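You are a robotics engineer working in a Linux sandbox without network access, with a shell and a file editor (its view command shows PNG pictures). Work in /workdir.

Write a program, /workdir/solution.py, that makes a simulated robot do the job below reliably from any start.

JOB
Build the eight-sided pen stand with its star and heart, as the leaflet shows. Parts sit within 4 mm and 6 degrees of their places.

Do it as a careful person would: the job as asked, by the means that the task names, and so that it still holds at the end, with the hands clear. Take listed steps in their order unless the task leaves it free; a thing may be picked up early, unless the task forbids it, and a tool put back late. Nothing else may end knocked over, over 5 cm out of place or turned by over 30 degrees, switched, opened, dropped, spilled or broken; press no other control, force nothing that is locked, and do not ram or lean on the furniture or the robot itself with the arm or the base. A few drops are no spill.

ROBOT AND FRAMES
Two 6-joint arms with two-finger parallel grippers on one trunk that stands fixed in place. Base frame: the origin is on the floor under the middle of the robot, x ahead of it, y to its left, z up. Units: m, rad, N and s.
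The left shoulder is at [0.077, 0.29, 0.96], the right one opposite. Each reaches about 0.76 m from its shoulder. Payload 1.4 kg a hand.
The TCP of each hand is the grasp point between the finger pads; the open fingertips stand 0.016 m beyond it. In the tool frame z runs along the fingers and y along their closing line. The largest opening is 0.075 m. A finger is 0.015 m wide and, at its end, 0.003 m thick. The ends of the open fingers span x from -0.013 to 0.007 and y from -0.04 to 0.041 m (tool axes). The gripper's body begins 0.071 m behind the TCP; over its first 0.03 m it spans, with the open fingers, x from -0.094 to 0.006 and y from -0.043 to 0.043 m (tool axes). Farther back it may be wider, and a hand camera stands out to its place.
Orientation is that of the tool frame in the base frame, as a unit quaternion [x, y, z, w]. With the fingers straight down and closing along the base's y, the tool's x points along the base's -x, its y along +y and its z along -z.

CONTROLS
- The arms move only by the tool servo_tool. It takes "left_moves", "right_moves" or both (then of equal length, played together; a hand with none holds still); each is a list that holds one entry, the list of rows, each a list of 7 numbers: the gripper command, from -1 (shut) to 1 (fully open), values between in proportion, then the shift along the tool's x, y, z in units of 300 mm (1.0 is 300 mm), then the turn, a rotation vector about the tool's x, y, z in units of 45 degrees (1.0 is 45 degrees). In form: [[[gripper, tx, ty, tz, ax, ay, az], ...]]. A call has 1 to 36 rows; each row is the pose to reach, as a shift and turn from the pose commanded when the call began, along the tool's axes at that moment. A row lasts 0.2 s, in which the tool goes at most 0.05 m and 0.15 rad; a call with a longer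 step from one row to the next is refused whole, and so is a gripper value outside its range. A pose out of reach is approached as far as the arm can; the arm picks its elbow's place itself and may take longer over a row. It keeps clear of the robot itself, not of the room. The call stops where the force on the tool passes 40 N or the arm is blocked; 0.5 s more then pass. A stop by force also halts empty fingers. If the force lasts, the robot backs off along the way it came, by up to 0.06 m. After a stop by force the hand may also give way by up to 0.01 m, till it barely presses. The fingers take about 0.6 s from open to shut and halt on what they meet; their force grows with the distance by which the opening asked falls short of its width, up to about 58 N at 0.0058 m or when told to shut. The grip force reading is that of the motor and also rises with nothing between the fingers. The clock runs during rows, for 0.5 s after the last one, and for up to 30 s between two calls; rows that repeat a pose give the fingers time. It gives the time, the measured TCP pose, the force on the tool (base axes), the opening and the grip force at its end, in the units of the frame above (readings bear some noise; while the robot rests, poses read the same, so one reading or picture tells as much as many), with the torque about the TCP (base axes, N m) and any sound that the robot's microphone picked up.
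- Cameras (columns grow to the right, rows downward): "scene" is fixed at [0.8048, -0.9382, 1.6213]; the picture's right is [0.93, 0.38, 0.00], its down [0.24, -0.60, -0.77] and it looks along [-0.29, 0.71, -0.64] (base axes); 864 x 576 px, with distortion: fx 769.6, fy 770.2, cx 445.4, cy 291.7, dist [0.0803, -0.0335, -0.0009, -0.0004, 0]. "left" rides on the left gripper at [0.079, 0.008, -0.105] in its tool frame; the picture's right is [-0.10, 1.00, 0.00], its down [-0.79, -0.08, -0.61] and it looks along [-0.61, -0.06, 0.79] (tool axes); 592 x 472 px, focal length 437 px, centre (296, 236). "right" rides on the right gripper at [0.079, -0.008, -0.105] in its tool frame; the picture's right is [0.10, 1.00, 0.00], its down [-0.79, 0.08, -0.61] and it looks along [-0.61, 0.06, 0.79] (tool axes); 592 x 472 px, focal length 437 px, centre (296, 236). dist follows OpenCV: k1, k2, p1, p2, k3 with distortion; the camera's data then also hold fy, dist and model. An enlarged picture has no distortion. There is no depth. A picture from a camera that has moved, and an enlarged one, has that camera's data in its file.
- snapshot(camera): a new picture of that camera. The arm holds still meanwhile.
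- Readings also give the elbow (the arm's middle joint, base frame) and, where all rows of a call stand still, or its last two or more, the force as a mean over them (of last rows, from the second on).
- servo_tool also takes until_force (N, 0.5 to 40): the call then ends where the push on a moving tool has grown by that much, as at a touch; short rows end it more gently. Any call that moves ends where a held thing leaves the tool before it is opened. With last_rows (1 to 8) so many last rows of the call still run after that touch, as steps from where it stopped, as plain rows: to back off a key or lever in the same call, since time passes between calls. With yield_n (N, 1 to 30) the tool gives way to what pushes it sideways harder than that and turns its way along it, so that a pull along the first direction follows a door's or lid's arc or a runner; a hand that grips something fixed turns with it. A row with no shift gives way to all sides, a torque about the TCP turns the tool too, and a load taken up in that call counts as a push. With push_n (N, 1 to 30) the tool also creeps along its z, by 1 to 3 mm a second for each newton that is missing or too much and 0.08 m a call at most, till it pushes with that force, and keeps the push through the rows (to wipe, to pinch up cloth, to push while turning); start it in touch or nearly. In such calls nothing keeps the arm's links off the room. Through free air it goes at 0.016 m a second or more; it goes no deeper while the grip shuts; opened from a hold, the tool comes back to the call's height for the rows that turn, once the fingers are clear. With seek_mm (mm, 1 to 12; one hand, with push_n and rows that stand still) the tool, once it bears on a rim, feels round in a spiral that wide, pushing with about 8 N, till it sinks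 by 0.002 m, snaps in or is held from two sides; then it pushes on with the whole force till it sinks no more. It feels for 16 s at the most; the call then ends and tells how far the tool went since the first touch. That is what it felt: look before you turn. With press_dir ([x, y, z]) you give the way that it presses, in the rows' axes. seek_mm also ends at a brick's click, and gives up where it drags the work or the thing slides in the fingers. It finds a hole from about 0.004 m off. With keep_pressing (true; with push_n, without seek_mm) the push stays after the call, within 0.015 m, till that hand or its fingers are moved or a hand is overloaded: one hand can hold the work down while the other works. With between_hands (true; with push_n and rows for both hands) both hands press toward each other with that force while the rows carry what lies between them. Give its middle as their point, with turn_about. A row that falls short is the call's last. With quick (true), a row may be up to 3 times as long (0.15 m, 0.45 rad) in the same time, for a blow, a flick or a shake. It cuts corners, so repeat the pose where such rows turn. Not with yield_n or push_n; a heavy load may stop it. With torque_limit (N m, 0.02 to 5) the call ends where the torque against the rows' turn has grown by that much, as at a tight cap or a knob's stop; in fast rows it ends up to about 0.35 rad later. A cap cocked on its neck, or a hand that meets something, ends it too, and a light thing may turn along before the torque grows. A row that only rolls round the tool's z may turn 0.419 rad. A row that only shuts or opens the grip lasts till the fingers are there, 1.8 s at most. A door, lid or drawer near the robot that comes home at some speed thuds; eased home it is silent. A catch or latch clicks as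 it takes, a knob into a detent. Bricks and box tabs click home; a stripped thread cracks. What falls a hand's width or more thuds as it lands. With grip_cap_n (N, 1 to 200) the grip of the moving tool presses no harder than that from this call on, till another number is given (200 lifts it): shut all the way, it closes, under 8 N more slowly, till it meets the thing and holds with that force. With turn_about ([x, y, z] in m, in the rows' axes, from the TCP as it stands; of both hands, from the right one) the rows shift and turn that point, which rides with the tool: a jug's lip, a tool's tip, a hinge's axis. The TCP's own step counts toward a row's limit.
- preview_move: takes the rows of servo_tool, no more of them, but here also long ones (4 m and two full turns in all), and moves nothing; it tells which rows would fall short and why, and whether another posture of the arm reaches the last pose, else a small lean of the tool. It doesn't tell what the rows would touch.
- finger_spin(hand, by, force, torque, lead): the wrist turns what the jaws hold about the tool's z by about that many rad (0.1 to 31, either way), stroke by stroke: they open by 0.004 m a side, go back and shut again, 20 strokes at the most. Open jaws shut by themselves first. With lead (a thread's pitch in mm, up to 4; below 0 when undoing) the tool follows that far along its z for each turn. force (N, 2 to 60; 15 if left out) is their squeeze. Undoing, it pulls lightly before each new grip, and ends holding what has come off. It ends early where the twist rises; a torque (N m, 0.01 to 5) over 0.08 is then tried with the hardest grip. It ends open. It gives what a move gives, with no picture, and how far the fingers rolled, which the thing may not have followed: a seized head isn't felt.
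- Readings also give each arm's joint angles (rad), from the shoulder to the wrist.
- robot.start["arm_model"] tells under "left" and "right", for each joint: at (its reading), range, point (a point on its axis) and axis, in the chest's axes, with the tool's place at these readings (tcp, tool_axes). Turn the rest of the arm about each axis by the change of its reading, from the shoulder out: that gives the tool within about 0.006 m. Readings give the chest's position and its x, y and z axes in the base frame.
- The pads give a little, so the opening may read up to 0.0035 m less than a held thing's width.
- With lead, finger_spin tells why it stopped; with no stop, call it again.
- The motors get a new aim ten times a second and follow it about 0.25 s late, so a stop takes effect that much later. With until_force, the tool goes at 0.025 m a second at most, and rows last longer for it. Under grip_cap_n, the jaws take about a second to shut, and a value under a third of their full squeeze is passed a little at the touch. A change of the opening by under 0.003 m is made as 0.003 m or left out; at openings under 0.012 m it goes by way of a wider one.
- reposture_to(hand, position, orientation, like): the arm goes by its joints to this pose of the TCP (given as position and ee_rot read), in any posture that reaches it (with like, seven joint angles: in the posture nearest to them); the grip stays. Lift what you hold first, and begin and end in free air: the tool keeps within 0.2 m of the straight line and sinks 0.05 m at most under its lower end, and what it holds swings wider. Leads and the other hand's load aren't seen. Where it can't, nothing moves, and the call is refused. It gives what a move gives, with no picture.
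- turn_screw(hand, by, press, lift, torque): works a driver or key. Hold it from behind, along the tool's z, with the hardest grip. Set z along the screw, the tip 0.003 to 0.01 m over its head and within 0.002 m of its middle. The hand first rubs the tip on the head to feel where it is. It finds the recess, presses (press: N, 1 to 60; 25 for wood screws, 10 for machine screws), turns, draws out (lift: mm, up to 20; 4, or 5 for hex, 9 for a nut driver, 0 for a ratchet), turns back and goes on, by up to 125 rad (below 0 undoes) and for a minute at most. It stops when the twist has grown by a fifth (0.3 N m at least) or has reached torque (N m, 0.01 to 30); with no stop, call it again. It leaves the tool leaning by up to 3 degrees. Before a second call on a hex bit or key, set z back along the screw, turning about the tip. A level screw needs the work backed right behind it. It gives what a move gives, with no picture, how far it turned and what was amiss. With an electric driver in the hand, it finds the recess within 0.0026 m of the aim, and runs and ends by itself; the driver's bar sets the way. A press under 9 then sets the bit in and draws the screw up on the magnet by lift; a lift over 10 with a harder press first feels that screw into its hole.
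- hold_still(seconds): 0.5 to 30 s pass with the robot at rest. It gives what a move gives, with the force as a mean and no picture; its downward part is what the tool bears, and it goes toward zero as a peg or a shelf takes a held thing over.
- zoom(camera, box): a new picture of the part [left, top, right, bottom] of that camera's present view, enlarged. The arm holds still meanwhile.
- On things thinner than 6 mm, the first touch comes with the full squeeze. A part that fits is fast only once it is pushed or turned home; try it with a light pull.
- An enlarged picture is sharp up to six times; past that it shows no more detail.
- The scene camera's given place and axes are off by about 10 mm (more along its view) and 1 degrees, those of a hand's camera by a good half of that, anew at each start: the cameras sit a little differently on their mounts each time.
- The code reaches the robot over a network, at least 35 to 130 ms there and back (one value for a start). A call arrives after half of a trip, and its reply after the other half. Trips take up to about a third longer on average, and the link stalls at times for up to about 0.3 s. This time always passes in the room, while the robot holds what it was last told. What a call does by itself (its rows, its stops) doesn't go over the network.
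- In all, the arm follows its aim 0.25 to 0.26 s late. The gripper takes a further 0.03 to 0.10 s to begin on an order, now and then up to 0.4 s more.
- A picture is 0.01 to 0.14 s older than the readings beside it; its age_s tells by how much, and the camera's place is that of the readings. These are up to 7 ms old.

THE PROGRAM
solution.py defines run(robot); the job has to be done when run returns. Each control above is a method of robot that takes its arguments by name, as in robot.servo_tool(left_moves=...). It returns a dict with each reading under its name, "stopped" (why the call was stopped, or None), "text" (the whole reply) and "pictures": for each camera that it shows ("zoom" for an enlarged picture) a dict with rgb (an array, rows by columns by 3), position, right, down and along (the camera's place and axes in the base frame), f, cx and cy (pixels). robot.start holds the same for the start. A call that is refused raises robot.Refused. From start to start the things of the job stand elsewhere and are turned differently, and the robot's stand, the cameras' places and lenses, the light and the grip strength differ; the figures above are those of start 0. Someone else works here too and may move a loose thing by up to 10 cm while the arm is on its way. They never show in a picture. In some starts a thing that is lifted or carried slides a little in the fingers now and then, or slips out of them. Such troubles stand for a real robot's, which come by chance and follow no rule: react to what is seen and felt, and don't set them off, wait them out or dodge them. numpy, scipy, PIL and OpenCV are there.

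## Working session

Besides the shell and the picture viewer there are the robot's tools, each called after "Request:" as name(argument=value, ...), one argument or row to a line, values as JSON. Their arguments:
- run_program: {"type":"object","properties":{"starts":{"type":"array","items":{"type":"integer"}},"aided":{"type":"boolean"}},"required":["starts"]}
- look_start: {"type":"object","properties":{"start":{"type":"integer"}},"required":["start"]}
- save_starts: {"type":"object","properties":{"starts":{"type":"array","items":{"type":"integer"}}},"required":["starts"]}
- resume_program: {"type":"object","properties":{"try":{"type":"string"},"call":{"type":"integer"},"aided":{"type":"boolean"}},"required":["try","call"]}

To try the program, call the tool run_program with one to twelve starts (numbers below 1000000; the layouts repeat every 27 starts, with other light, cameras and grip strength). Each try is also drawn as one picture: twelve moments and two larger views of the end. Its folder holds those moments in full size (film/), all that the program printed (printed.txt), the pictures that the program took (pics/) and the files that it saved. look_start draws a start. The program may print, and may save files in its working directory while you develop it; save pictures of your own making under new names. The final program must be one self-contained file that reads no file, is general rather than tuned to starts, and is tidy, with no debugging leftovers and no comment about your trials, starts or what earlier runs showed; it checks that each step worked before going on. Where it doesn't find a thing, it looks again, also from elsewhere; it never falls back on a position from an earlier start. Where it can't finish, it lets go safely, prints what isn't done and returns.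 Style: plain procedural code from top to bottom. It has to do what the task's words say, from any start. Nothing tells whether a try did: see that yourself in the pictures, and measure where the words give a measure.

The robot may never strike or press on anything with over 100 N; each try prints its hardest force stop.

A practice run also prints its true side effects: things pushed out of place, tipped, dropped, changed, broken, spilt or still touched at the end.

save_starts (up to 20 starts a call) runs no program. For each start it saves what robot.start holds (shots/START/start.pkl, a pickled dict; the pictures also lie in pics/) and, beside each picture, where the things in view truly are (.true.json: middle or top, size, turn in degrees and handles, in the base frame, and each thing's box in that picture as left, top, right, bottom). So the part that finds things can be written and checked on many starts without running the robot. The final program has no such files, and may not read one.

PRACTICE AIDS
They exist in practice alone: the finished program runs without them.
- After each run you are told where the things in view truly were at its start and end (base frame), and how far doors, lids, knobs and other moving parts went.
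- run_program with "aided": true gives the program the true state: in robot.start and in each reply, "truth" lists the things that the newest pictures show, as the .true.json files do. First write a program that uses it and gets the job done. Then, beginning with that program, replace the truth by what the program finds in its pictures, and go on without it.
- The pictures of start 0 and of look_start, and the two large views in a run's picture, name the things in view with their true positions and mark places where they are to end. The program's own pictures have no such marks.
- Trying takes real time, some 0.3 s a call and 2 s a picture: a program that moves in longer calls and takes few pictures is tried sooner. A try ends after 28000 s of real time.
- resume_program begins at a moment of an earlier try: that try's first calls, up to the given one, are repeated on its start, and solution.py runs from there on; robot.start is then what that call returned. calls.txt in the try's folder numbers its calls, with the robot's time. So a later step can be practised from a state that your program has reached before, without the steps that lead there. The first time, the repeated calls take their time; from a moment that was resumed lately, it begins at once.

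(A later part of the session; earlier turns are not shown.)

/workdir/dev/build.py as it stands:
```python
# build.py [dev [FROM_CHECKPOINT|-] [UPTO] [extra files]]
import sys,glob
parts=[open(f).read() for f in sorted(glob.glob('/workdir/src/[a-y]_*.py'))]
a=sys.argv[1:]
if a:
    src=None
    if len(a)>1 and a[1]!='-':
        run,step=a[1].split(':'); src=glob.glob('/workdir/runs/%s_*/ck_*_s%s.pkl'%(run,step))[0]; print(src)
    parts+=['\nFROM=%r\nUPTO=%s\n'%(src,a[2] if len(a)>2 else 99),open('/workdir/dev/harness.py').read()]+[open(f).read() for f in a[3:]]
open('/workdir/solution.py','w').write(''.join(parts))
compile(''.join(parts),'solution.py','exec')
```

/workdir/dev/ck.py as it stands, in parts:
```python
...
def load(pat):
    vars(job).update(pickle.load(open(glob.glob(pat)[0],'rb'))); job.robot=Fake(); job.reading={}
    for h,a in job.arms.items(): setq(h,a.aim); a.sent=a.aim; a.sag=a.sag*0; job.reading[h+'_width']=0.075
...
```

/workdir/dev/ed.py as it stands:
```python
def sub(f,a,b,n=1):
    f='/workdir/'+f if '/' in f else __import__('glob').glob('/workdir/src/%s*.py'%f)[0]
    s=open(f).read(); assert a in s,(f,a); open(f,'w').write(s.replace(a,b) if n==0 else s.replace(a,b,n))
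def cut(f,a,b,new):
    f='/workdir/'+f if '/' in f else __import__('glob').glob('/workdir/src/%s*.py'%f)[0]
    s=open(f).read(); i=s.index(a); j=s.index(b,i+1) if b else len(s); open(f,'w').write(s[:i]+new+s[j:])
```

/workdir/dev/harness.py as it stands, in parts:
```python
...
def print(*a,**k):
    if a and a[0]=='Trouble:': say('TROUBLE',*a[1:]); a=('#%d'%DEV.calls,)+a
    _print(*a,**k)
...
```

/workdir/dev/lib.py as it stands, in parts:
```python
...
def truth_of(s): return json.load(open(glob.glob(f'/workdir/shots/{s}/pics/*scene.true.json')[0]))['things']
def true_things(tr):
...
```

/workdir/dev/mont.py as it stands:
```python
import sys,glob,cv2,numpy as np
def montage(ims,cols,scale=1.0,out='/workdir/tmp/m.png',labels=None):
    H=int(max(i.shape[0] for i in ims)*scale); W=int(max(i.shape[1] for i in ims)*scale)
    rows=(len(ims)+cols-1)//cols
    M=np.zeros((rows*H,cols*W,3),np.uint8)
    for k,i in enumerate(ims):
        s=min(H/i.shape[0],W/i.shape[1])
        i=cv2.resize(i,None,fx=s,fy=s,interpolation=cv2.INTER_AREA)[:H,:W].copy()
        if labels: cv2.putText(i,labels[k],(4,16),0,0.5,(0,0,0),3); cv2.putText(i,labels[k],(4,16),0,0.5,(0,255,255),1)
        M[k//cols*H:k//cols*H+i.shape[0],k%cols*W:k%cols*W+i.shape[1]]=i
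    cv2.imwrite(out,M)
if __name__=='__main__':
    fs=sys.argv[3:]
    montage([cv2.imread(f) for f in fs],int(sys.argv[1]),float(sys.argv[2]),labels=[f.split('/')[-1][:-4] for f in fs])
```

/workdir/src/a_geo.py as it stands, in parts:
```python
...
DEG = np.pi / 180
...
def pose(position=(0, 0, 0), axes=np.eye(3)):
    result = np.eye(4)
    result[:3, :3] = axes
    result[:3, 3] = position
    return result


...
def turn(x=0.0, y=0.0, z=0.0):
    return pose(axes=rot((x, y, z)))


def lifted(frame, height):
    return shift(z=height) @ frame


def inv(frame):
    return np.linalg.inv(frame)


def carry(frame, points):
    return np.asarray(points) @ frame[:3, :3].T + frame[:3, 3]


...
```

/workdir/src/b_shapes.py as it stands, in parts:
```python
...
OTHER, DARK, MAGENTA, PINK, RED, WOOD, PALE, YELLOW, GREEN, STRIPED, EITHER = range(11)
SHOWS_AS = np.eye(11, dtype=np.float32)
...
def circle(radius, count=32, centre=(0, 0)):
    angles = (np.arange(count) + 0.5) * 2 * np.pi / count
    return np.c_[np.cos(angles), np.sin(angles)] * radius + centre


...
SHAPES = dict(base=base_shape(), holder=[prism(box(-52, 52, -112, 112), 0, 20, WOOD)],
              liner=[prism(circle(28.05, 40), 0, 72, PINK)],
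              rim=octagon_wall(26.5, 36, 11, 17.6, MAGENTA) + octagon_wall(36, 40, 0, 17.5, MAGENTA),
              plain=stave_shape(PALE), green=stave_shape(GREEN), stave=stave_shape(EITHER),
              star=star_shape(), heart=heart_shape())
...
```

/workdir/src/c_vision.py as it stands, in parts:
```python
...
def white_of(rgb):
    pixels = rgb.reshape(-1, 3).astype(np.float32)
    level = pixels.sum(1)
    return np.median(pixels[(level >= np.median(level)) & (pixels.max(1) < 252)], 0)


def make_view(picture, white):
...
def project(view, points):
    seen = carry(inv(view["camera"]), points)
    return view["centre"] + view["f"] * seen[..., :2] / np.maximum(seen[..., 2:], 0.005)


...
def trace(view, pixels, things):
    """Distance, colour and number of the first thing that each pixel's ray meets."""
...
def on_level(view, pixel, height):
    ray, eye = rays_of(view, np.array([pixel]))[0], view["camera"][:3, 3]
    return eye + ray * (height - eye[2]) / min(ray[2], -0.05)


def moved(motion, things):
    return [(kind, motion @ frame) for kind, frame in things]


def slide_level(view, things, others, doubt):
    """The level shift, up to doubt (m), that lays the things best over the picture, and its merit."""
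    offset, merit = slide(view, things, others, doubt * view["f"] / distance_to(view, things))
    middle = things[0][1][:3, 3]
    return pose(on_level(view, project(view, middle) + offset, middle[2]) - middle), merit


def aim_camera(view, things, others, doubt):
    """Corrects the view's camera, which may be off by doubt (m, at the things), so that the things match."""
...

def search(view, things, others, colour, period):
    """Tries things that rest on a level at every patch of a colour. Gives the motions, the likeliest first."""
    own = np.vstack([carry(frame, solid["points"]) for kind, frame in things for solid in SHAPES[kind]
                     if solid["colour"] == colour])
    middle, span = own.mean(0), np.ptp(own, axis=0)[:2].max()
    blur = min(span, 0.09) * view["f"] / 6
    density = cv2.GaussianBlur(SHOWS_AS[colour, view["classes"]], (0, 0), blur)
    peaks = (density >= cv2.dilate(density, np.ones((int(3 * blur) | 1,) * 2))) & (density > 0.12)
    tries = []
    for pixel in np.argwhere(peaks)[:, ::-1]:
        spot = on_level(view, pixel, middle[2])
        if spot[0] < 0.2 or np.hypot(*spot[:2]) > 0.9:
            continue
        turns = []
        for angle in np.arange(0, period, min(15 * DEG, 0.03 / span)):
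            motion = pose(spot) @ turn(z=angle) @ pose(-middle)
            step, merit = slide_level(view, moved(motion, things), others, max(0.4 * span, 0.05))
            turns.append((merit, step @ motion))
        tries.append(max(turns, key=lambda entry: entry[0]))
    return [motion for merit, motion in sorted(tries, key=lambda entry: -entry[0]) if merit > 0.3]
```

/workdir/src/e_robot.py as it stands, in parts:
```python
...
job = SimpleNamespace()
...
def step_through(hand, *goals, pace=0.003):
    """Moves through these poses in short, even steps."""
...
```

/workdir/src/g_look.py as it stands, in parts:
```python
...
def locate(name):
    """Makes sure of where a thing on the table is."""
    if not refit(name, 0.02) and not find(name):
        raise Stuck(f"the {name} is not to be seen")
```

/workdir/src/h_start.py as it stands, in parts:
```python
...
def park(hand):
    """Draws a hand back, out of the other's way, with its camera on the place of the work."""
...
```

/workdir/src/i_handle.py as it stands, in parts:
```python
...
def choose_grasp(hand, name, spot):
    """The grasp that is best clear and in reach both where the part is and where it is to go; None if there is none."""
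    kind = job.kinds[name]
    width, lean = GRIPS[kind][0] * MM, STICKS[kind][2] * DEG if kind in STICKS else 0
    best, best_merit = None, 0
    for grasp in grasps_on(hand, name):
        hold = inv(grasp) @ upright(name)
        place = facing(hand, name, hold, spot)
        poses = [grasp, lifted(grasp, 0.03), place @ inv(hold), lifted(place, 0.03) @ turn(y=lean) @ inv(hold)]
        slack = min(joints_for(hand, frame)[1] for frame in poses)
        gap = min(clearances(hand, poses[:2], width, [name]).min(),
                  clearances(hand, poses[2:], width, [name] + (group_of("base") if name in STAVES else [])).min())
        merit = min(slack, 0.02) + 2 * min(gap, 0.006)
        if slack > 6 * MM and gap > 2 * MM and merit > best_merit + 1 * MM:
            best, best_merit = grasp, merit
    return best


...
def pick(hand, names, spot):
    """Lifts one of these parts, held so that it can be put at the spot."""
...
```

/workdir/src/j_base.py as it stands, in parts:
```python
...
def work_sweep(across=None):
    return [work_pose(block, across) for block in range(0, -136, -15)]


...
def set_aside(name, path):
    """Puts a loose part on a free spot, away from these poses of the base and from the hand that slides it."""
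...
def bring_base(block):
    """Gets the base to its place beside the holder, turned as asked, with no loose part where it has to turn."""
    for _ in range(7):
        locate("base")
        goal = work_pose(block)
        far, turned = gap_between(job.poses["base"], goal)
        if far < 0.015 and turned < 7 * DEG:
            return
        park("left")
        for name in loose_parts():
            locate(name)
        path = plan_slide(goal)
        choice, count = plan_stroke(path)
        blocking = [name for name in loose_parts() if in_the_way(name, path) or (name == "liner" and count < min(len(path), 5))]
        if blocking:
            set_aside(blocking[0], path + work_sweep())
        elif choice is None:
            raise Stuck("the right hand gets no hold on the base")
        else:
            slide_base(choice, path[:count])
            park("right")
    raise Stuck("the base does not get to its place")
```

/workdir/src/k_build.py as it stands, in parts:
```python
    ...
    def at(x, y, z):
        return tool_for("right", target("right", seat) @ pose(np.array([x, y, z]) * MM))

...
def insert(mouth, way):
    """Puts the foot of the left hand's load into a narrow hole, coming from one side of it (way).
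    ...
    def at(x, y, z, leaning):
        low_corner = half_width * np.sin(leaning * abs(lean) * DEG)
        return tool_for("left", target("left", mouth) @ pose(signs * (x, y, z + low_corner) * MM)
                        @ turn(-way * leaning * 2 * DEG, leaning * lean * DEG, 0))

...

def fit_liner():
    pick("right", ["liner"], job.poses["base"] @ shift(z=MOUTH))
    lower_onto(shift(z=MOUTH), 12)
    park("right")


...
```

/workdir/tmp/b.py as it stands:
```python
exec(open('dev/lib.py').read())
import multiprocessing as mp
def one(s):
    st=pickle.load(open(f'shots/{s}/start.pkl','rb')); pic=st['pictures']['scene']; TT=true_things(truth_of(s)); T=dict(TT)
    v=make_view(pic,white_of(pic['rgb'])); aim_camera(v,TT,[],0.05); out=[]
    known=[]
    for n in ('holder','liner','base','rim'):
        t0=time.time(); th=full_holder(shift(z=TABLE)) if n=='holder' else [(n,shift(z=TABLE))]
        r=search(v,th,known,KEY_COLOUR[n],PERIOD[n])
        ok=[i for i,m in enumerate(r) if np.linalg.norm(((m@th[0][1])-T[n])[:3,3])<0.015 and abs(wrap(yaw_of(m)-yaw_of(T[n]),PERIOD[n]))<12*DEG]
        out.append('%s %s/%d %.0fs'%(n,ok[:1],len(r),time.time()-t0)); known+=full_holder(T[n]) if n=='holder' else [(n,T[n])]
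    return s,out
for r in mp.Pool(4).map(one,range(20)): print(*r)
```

View /workdir/start0/pics/000_scene.png

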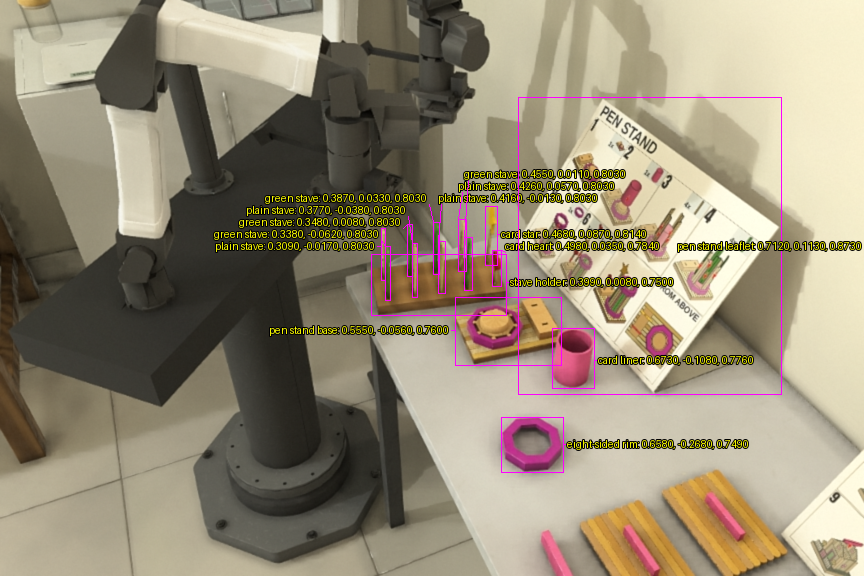

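```bash
cd /workdir && cat dev/lib.py && cat > tmp/c.py <<'E'
exec(open('dev/lib.py').read())
s=11
st=pickle.load(open(f'shots/{s}/start.pkl','rb')); pic=st['pictures']['scene']; TT=true_things(truth_of(s)); T=dict(TT)
v=make_view(pic,white_of(pic['rgb'])); aim_camera(v,TT,[],0.05)
p=project(v,T['base'][:3,3]).astype(int); print(p)
PAL=np.array([(200,200,200),(0,0,0),(200,0,200),(180,150,255),(0,0,255),(0,100,200),(150,220,220),(0,255,255),(0,200,0)],np.uint8)
sl=np.s_[p[1]-90:p[1]+70,p[0]-110:p[0]+110]
d=cv2.GaussianBlur(SHOWS_AS[MAGENTA, v["classes"]], (0, 0), 0.084*v['f']/6)
im=np.hstack([pic['rgb'][...,::-1][sl],PAL[v['classes']][sl],np.dstack([np.clip(d[sl]*400,0,255).astype(np.uint8)]*3)])
cv2.imwrite('tmp/m.png',cv2.resize(im,None,fx=2,fy=2,interpolation=cv2.INTER_NEAREST))
print(d[p[1]-15,p[0]])
E
python3 tmp/c.py
```

```text
import sys,pickle,json,glob,time
sys.path.insert(0,'/workdir/dev')
for _f in sorted(glob.glob('/workdir/src/[a-y]_*.py')): exec(compile(open(_f).read(),_f,'exec'))
from mont import montage
np.set_printoptions(precision=4,suppress=True,linewidth=200)
def overlay(view,things,others=[],s=1,reach=2):
    im=np.clip(view['rgb'][...,::-1]*170,0,255).astype(np.uint8)
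    im=cv2.resize(im,None,fx=s,fy=s,interpolation=cv2.INTER_CUBIC)
    o=outline_of(view,things,others)
    if len(o[0])==0: return im
    f,w=find_edges(view,o,reach)
    for u,ww in zip(project(view,o[0]),w):
        cv2.circle(im,tuple((((u+0.5)*s-0.5)*16).astype(int)),16,(0,255,0) if ww>0.1 else (255,0,0),-1,cv2.LINE_AA,4)
    return im
PAL=np.array([(160,160,160),(30,30,30),(200,0,200),(180,130,255),(0,0,255),(30,90,170),(170,220,240),(0,255,255),(0,180,0)],np.uint8)
def classim(view): return PAL[view['classes']]
def truth_of(s): return json.load(open(glob.glob(f'/workdir/shots/{s}/pics/*scene.true.json')[0]))['things']
def true_things(tr):
    out=[]
    for t in tr:
        k={'pen stand base':'base','card liner':'liner','eight-sided rim':'rim','card star':'star','card heart':'heart','plain stave':'plain','green stave':'green','stave holder':'holder'}.get(t['name'])
        if not k: continue
        F=pose(t['centre'])@turn(z=t['yaw']*DEG)@turn(x=-t['tilt']*DEG)@shift(0.026 if k=='base' else 0,0,-t['size'][2]/2)
        out.append((k,F))
    return out
[525 365]
0.14334957
```

View /workdir/tmp/m.png

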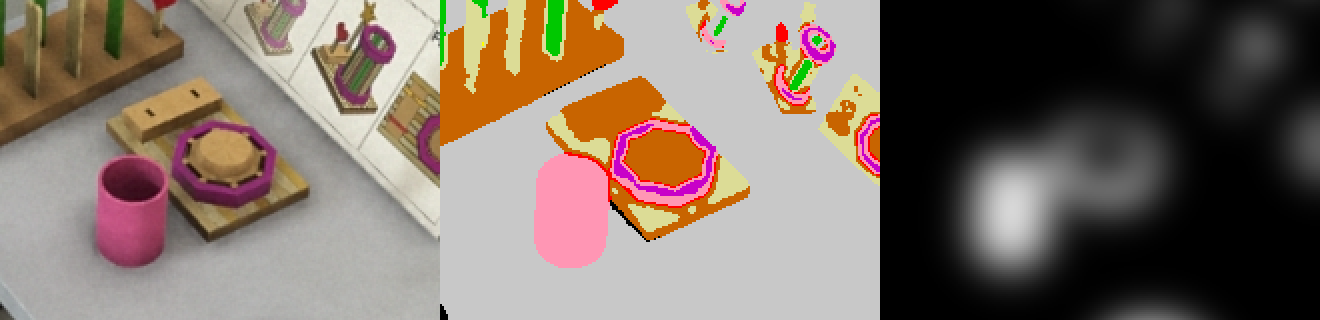

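```bash
cd /workdir && cat > tmp/e.py <<'E'
import sys; sys.path.insert(0,'dev')
from ed import *
cut('c_','def search(',None,'''def patches_of(view, colour, span, others):
    """The pixels round which a colour, as far as the other things don't explain it, is densest over a span (m)."""
    shown = SHOWS_AS[colour, view["classes"]]
    rows, columns = np.nonzero(shown)
    shown[rows, columns] *= trace(view, np.c_[columns, rows], others)[2] < 0
    blur = span * view["f"] / 6
    density = cv2.GaussianBlur(shown, (0, 0), blur)
    while density.max() > 0.1:
        pixel = np.unravel_index(density.argmax(), density.shape)[::-1]
        cv2.circle(density, [int(x) for x in pixel], int(4 * blur), 0, -1)
        yield pixel


def search(view, things, others, colour, period):
    """Tries things that rest on a level at every patch of a colour. Gives the motions, the likeliest first."""
    own = np.vstack([carry(frame, solid["points"]) for kind, frame in things for solid in SHAPES[kind]
                     if solid["colour"] == colour])
    middle, span = own.mean(0), np.ptp(own, axis=0)[:2].max()
    tries = []
    for pixel in patches_of(view, colour, min(span, 0.09), others):
        spot = on_level(view, pixel, middle[2])
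        if spot[0] < 0.2 or np.hypot(*spot[:2]) > 0.9:
            continue
        turns = []
        for angle in np.arange(0, period, min(15 * DEG, 0.03 / span)):
            motion = pose(spot) @ turn(z=angle) @ pose(-middle)
            step, merit = slide_level(view, moved(motion, things), others, max(0.4 * span, 0.05))
            turns.append((merit, step @ motion))
        tries.append(max(turns, key=lambda entry: entry[0]))
    return [motion for merit, motion in sorted(tries, key=lambda entry: -entry[0]) if merit > 0.3]
''')
E
python3 tmp/e.py; nproc; time python3 tmp/b.py
```

```text
2
0 ['holder [0]/8 14s', 'liner [0]/11 0s', 'base [0]/3 3s', 'rim [0]/4 0s']
1 ['holder [0]/13 24s', 'liner [0]/11 0s', 'base [0]/5 4s', 'rim [0]/5 0s']
2 ['holder [0]/9 19s', 'liner [0]/13 0s', 'base [0]/4 4s', 'rim [0]/5 0s']
3 ['holder [0]/7 17s', 'liner [0]/13 0s', 'base [0]/4 4s', 'rim [0]/4 0s']
4 ['holder [0]/11 17s', 'liner [0]/12 0s', 'base [0]/4 4s', 'rim [0]/4 0s']
5 ['holder [0]/17 19s', 'liner [0]/17 0s', 'base [0]/9 5s', 'rim [0]/5 0s']
6 ['holder [0]/11 19s', 'liner [0]/14 0s', 'base [0]/5 4s', 'rim [0]/6 0s']
7 ['holder [0]/8 16s', 'liner [0]/7 0s', 'base [0]/4 4s', 'rim [0]/4 0s']
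8 ['holder [0]/6 15s', 'liner [0]/9 0s', 'base [0]/3 3s', 'rim [0]/3 0s']
9 ['holder [0]/15 22s', 'liner [0]/11 0s', 'base [0]/4 5s', 'rim [0]/5 0s']
10 ['holder [0]/12 24s', 'liner [0]/13 0s', 'base [0]/6 5s', 'rim [0]/5 0s']
11 ['holder [0]/10 13s', 'liner [0]/9 0s', 'base [0]/2 3s', 'rim [0]/3 0s']
12 ['holder [0]/13 21s', 'liner [0]/10 0s', 'base [0]/4 4s', 'rim [0]/5 0s']
13 ['holder [0]/10 23s', 'liner [0]/8 0s', 'base [0]/5 3s', 'rim [0]/5 0s']
14 ['holder [0]/8 14s', 'liner [0]/9 0s', 'base [0]/4 3s', 'rim [0]/3 0s']
15 ['holder [0]/7 15s', 'liner [0]/13 0s', 'base [0]/7 3s', 'rim [0]/3 0s']
16 ['holder [0]/13 18s', 'liner [0]/11 0s', 'base [0]/4 3s', 'rim [0]/5 0s']
17 ['holder [0]/14 12s', 'liner [0]/8 0s', 'base [0]/3 2s', 'rim [0]/5 0s']
18 ['holder [0]/13 14s', 'liner [0]/16 0s', 'base [0]/4 2s', 'rim [0]/4 0s']
19 ['holder [0]/14 15s', 'liner [0]/12 0s', 'base [0]/6 2s', 'rim [0]/4 0s']
real	2m5.349s
user	4m4.551s
sys	0m0.228s
```

```bash
cd /workdir && sed -n '/^def insert/,/^def place_base/p' src/k_build.py | head -30 && time python3 dev/dry.py 5 6 11 18
```

```text
def insert(mouth, way):
    """Puts the foot of the left hand's load into a narrow hole, coming from one side of it (way).

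    The part leans, lands with the low corner of its foot in the hole, and is pushed on till the rest follows.
    """
    _, half_width, lean, release = STICKS[job.kinds[job.arms["left"].load]]
    signs = np.array([np.sign(lean), way, 1])

    def at(x, y, z, leaning):
        low_corner = half_width * np.sin(leaning * abs(lean) * DEG)
        return tool_for("left", target("left", mouth) @ pose(signs * (x, y, z + low_corner) * MM)
                        @ turn(-way * leaning * 2 * DEG, leaning * lean * DEG, 0))

    def foot():
        return signs * offset_from("left", mouth)

    park("right")
    travel("left", raised("left", at(-3, 32, 0, 0), 0.026, 0))
    step_through("left", at(-3, 22, 20, 0))
    measure_load("left", 8 * MM)
    for side in SIDE_STEPS:
        step_through("left", at(-3, side + 7, 13, 1), pace=0.005)
        for _ in range(3):
            nudge("left", at(-3, side, 8, 1))
            measure_load("left", 3 * MM)
            if abs(foot()[0] + 3) < 2.5 and abs(foot()[1] - side) < 0.8:
                break
        nudge("left", at(-2.5, side, -3, 1))
        for push in (1.5, 4.5, 7.5):
            if foot()[0] < 0.5 and foot()[2] > -3:
5 y-20 ASIDE rim:55/14 base:40/0|line:45/0|s1:50/-5|s2:50/-10|s2:35/-62 s4:50/1|s7:50/-16|s7:35/29e s0:50/1|s3:50/-15|s7:35/71 s5:55/-5|s6:55/-11|rim:50/-9|star:40/-22 LIMIT(['insert', 'step_through'] [])|hear:70/-20 | [242, 2134] 6s
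6 y-30 ASIDE line:50/0 base:35/0|line:50/0|s1:45/-9|s2:45/-14|s1:35/25e s4:45/-4|s7:45/-22|s2:35/-68e s0:45/-4|s3:45/-19|s2:35/71 s5:50/-10|s6:50/-16|rim:55/-4|star:35/-27 LIMIT(['insert', 'step_through'] [])|hear:70/-24 | [240, 2119] 6s
11 y-20 ASIDE line:45/0 base:35/-15|line:45/0|s1:50/0|s2:50/-6|s2:35/-61 s4:50/5|s7:50/-12|s7:35/30e s0:50/5|s3:50/-11|s7:35/72 s5:60/-1|s6:60/-6|rim:45/16|star:45/-18 LIMIT(['insert', 'step_through'] [])|hear:70/-16 | [241, 2120] 6s
18 y-30 base:40/0|line:60/0|s1:45/2|s2:45/-3|s2:35/-62 s4:45/8|s7:45/-10|s7:35/29e s0:45/7|s3:45/-9|s7:35/72 s5:55/2|s6:55/-4|rim:45/12|star:35/-16 LIMIT(['insert', 'step_through'] [])|hear:70/-14 | [229, 2009] 5s
real	0m22.648s
user	0m23.002s
sys	0m0.156s
```

```bash
cd /workdir && cat > tmp/e.py <<'E'
import sys; sys.path.insert(0,'dev')
from ed import *
sub('k_','''at(-3, 32, 0, 0), 0.026, 0))
    step_through("left", at(-3, 22, 20, 0))''','''at(-3, 32, 0, 1), 0.026, 0))
    step_through("left", at(-3, 22, 20, 1))''')
sub('i_','''poses = [grasp, lifted(grasp, 0.03), place @ inv(hold), lifted(place, 0.03) @ turn(y=lean) @ inv(hold)]''',
'''poses = [grasp, lifted(grasp, 0.03), place @ inv(hold), lifted(place, 0.02) @ inv(hold),
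                 lifted(place, 0.035) @ turn(y=lean) @ inv(hold)]''')
E
python3 tmp/e.py; (python3 dev/dry.py 0 1 2 3 4 5 6 7 8 9 > tmp/dry0.txt &  python3 dev/dry.py 10 11 12 13 14 15 16 17 18 19 > tmp/dry1.txt; wait); cat tmp/dry0.txt tmp/dry1.txt | sed 's/|s[0-9]:[^|]*//g' | cut -c1-200
```

```text
0 y40 base:35/61|line:45/0|rim:45/-24|star:35/-30|hear:70/-27 | [229, 1980] 5s
1 y10 ASIDE line:45/0 base:35/0|line:45/0|rim:45/10|star:35/-26|hear:70/-23 | [240, 2083] 6s
2 y-30 base:35/0|line:45/0|rim:45/-6|star:35/-19|hear:70/-17 | [229, 1980] 5s
3 y-0 base:35/0|line:50/0|rim:45/5|star:35/-27|hear:70/-24 | [229, 1957] 5s
4 y-30 base:45/45|line:70/0|rim:45/-16|star:35/-35|hear:70/-31 | [241, 2096] 5s
5 y-20 ASIDE rim:55/14 base:40/0|line:45/0|rim:50/-9|star:40/-22|hear:70/-20 | [241, 2091] 6s
6 y-30 ASIDE line:50/0 base:35/0|line:50/0|rim:55/-4|star:35/-27|hear:70/-24 | [240, 2075] 6s
7 y-30 base:35/46|line:65/0|rim:45/-11|star:35/-27|hear:70/-24 | [229, 1975] 5s
8 y20 base:35/0|line:55/0|rim:45/-20|star:35/-18|hear:70/-16 | [229, 1962] 5s
9 y-30 ASIDE line:45/0 base:50/0|line:45/0|rim:55/-13|star:35/-26|hear:70/-23 | [251, 2182] 6s
10 y-30 base:35/0|line:45/0|rim:45/-1|star:35/-36|hear:70/-32 | [241, 2077] 5s
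11 y-20 ASIDE line:45/0 base:35/-15|line:45/0|rim:45/16|star:45/-18|hear:70/-16 | [240, 2072] 6s
12 y10 ASIDE line:45/0 base:40/61 base:35/0|line:45/0|rim:50/-19|star:35/-16|hear:70/-14 | [249, 2175] 7s
13 y-10 ASIDE line:45/0 base:35/61|line:45/0|rim:45/-25|star:35/-17|hear:70/-14 | [240, 2079] 6s
14 y-30 base:35/30|line:45/0|rim:45/-8|star:35/-18|hear:70/-16 | [229, 1962] 5s
15 y-30 ASIDE rim:45/-1 base:50/-15|line:45/0|rim:45/-1|star:35/-24|hear:70/-21 | [241, 2098] 5s
16 y20 ASIDE line:45/0 base:35/0|line:45/0|rim:45/7|star:35/-17|hear:70/-15 | [240, 2072] 6s
17 y-10 ASIDE line:45/0 base:35/0|line:45/0|rim:45/17|star:35/-20|hear:70/-18 | [240, 2079] 6s
18 y-30 base:40/0|line:60/0|rim:45/12|star:40/-16|hear:70/-14 | [229, 1972] 5s
19 y-10 base:35/0|line:45/0|rim:45/17|star:35/-19|hear:70/-16 | [229, 1947] 5s
```

```bash
cd /workdir && grep -H -E "TROUBLE|STOP|SOUND|GAVE" runs/02[0-2]_*/log.txt | cut -c6-190; grep -n -B12 -A10 "TROUBLE" runs/022_start7/log.txt | cut -c1-170 | head -50
```

```text
021_start1/log.txt:#338 TROUBLE the plain part does not go into its hole
021_start2/log.txt:#552 TROUBLE the green part does not go into its hole
021_start4/log.txt:#54 TROUBLE the liner is not where it was
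021_start4/log.txt:#62 TROUBLE the liner is not where it was
021_start4/log.txt:#70 TROUBLE the liner is not where it was
021_start4/log.txt:#78 TROUBLE the liner is not where it was
021_start4/log.txt:#78 GAVE UP the liner is on
021_start5/log.txt:#198 TROUBLE the holder is not to be seen
021_start5/log.txt:#205 TROUBLE the holder is not to be seen
021_start5/log.txt:#212 TROUBLE the holder is not where it was
021_start5/log.txt:#222 TROUBLE the holder is not where it was
021_start5/log.txt:#222 GAVE UP stave 3 is in
022_start10/log.txt:#488 TROUBLE the heart part is not where the left hand should hold it
022_start10/log.txt:#491 TROUBLE the left hand finds no free way
022_start11/log.txt:#8 TROUBLE the liner is not to be seen
022_start11/log.txt:#16 TROUBLE the liner is not to be seen
022_start11/log.txt:#23 TROUBLE the liner is not to be seen
022_start11/log.txt:#31 TROUBLE the liner is not to be seen
022_start11/log.txt:#31 GAVE UP the parts are found
022_start4/log.txt:#518 TROUBLE the star part sits crooked
022_start5/log.txt:#523 TROUBLE the star part is not where the left hand should hold it
022_start5/log.txt:#646 TROUBLE the star part does not go into its hole
022_start5/log.txt:#689 TROUBLE the heart part is not where the left hand should hold it
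022_start6/log.txt:#47 TROUBLE the right hand finds no free way
022_start6/log.txt:#54 TROUBLE the right hand gets no hold on the base
022_start6/log.txt:#59 TROUBLE the right hand gets no hold on the base
022_start6/log.txt:#64 TROUBLE the right hand gets no hold on the base
022_start6/log.txt:#64 GAVE UP the base is in reach
022_start7/log.txt:#47 TROUBLE the right hand missed the base
022_start8/log.txt:#478 TROUBLE the star part sits crooked
022_start8/log.txt:#501 TROUBLE the star part is not where the left hand should hold it
022_start8/log.txt:#514 TROUBLE the star part is not where the left hand should hold it
022_start8/log.txt:#527 TROUBLE the star part is not where the left hand should hold it
022_start8/log.txt:#527 GAVE UP the star is in
022_start9/log.txt:#414 STOP stopped in row 27 (left hand): the held thing left the tool; the commanded pose is now the measured one
022_start9/log.txt:#414 TROUBLE the left arm was stopped: stopped in row 27 (left hand): the held thing left the tool; the commanded pose is now the measured one
19-#33   sight True 0.90
20-#35   sight True 0.82
21-#36 TRUTH 
22-#36 ===== 1 the base is in reach 64s
23-#37   refit base True 0.93 (0.0 0.0 0.0 | 0.0 -0.0 -0.0)
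24-#38   refit base True 0.92 (-0.0 0.0 0.0 | 0.0 -0.0 -0.0)
25-#39   refit liner True 1.00 (-0.0 -0.0 -0.0 | 0.0 0.0 0.4)
26-#40   refit rim True 1.00 (-0.0 0.0 0.0 | -0.0 0.0 -0.0)
27-#40 SLIDE base 19
28-#43   refit base True 0.87 (-0.0 0.0 0.0 | 0.0 -0.0 -0.1)
29-#47   pinch base STUCK tilt 35 off 46 width 0.0 (1.0 0.5 1.2 | -0.1 -0.2 0.2)
30-#47   slid (-16.3 28.0 0.0 | 0.0 -0.0 71.6)
31:#47 TROUBLE the right hand missed the base
32-#47 REGROUP
33-#54   refit base False 0.04 (0.0 -0.0 -0.0 | 0.0 -0.0 0.0)
34-#56   refit base True 0.93 (0.5 2.1 0.0 | 0.0 -0.0 -7.3)
35-#56   find base True
36-#57   refit base True 0.93 (-0.0 0.0 0.0 | 0.0 -0.0 0.0)
37-#58   refit liner True 1.00 (0.0 -0.0 -0.0 | 0.0 0.0 0.9)
38-#59   refit rim True 0.99 (0.0 -0.0 0.0 | -0.0 0.0 0.0)
39-#59 SLIDE base 25
40-#62   refit base True 0.89 (-0.0 0.0 0.0 | 0.0 -0.0 -0.0)
41-#66   pinch base  tilt 35 off 61 width 0.0468 (-1.5 0.9 0.8 | -0.1 -0.3 0.0)
```

```bash
cd /workdir && ls runs/022_start9 runs/022_start9/film | head -60; tail -22 runs/022_start9/log.txt | cut -c1-200; sed -n '405,420p' runs/022_start9/calls.txt | cut -c1-150
```

```text
runs/022_start9:
calls.txt
ck_0_s0.pkl
ck_133_s4.pkl
ck_179_s5.pkl
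ck_230_s6.pkl
ck_289_s7.pkl
ck_32_s1.pkl
ck_338_s8.pkl
ck_370_s9.pkl
ck_65_s2.pkl
ck_96_s3.pkl
film
film.png
log.txt
pics
printed.txt
solution.py
v0422_1_refit.jpg

runs/022_start9/film:
00_0s.png
01_26s.png
02_57s.png
03_97s.png
04_131s.png
05_171s.png
06_216s.png
07_268s.png
08_339s.png
09_472s.png
10_585s.png
11_695s.png
#374   refit rim True 1.00 (0.0 -0.0 0.0 | 0.0 0.0 0.0)
#374 SLIDE stave 2 12
#377   refit base True 0.90 (0.0 0.0 0.0 | 0.0 0.0 -0.0)
#381   pinch stave 2  tilt 45 off -10 width 0.0032 (-1.3 1.7 0.5 | 0.1 -0.6 0.1)
#383   refit base True 0.93 (-0.5 4.5 0.0 | -0.0 0.0 2.5)
#386   slid (-0.5 4.5 0.0 | -0.0 0.0 2.5)
#389   refit base True 0.91 (0.3 0.8 -0.0 | -0.0 0.0 0.4)
#390   refit rim True 0.99 (-0.0 0.0 0.0 | 0.0 0.0 -0.0)
#390 SLIDE stave 4 13
#393   refit base True 0.90 (-0.0 0.0 -0.0 | -0.0 0.0 -0.0)
#397   pinch stave 4  tilt 55 off 37 width 0.0029 (-0.4 -0.5 -1.3 | -0.0 -0.4 -0.2)
#399   refit base True 0.89 (-3.4 2.4 0.0 | 0.0 0.0 3.6)
#402   slid (-3.4 2.4 0.0 | 0.0 0.0 3.6)
#405   refit base True 0.90 (-0.0 -0.0 -0.0 | -0.0 0.0 -0.0)
#406   refit holder True 0.86 (-0.1 -0.0 0.0 | -0.0 0.0 0.0)
#409   refit holder True 0.85 (0.0 -0.0 0.0 | -0.0 0.0 -0.0)
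#412   pinch stave 5  tilt 45 off -10 width 0.0029 (2.9 -1.2 -0.1 | 0.1 0.5 0.0)
#414 STOP stopped in row 27 (left hand): the held thing left the tool; the commanded pose is now the measured one
#414 TROUBLE the left arm was stopped: stopped in row 27 (left hand): the held thing left the tool; the commanded pose is now the measured one
#414 REGROUP
#421   refit base True 0.90 (-0.0 0.0 -0.0 | -0.0 0.0 0.0)
#422   refit stave 5 False 0.00 (0.0 0.0 0.0 | 0.0 0.0 0.0)
405 654.8 s zoom
406 655.1 s zoom
407 656.8 s servo_tool
408 659.4 s servo_tool
409 659.5 s zoom
410 664.6 s servo_tool
411 666.4 s servo_tool
412 668.0 s servo_tool
413 670.2 s servo_tool
414 676.5 s servo_tool
415 680.9 s servo_tool
416 682.5 s servo_tool
417 685.1 s servo_tool
418 689.5 s servo_tool
419 693.1 s servo_tool
420 694.9 s servo_tool
```

```bash
cd /workdir && cat > tmp/e.py <<'E'
import sys; sys.path.insert(0,'dev')
from ed import *
sub('j_','''        if blocking:
            set_aside(blocking[0], path + work_sweep())''','''        if job.arms["right"].load or blocking:
            set_aside(job.arms["right"].load or blocking[0], path + work_sweep())''')
sub('k_','''def fit_liner():
''','''def fit_liner():
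    bring_base(job.turns[0])
''')
sub('k_','''    park("left")
    locate("base")
    pick("right", ["rim"]''','''    park("left")
    bring_base(job.turns[-1])
    pick("right", ["rim"]''')
E
python3 tmp/e.py; python3 dev/build.py dev; grep -n "start6" -r runs/022_start6/printed.txt | head -2; sed -n 20,34p runs/022_start6/log.txt | cut -c1-160
```

```text
#34 TRUTH 
#34 ===== 1 the base is in reach 56s
#35   refit base True 0.94 (-0.0 0.1 -0.0 | 0.0 -0.0 -0.0)
#36   refit base True 0.94 (0.0 0.0 -0.0 | 0.0 -0.0 0.0)
#37   refit liner True 1.00 (-0.2 0.0 -0.0 | 0.0 0.0 1.4)
#38   refit rim True 0.95 (0.0 0.0 -0.0 | -0.0 0.0 0.1)
#38 ASIDE liner
#39   refit liner True 1.00 (0.1 0.1 -0.0 | 0.0 -0.0 2.3)
#42   refit liner True 1.00 (-0.0 0.1 -0.0 | 0.0 0.0 6.5)
#46   pinch liner  tilt 45 off 7 width 0.0554 (2.3 1.6 1.3 | 0.1 -0.3 0.1)
#47 TROUBLE the right hand finds no free way
#47 REGROUP
#52   refit base True 0.94 (-0.0 -0.0 -0.0 | 0.0 -0.0 -0.0)
#53   refit base True 0.94 (-0.0 0.0 -0.0 | 0.0 -0.0 -0.0)
#54   refit rim True 0.95 (-0.0 -0.0 -0.0 | -0.0 0.0 -0.0)
```

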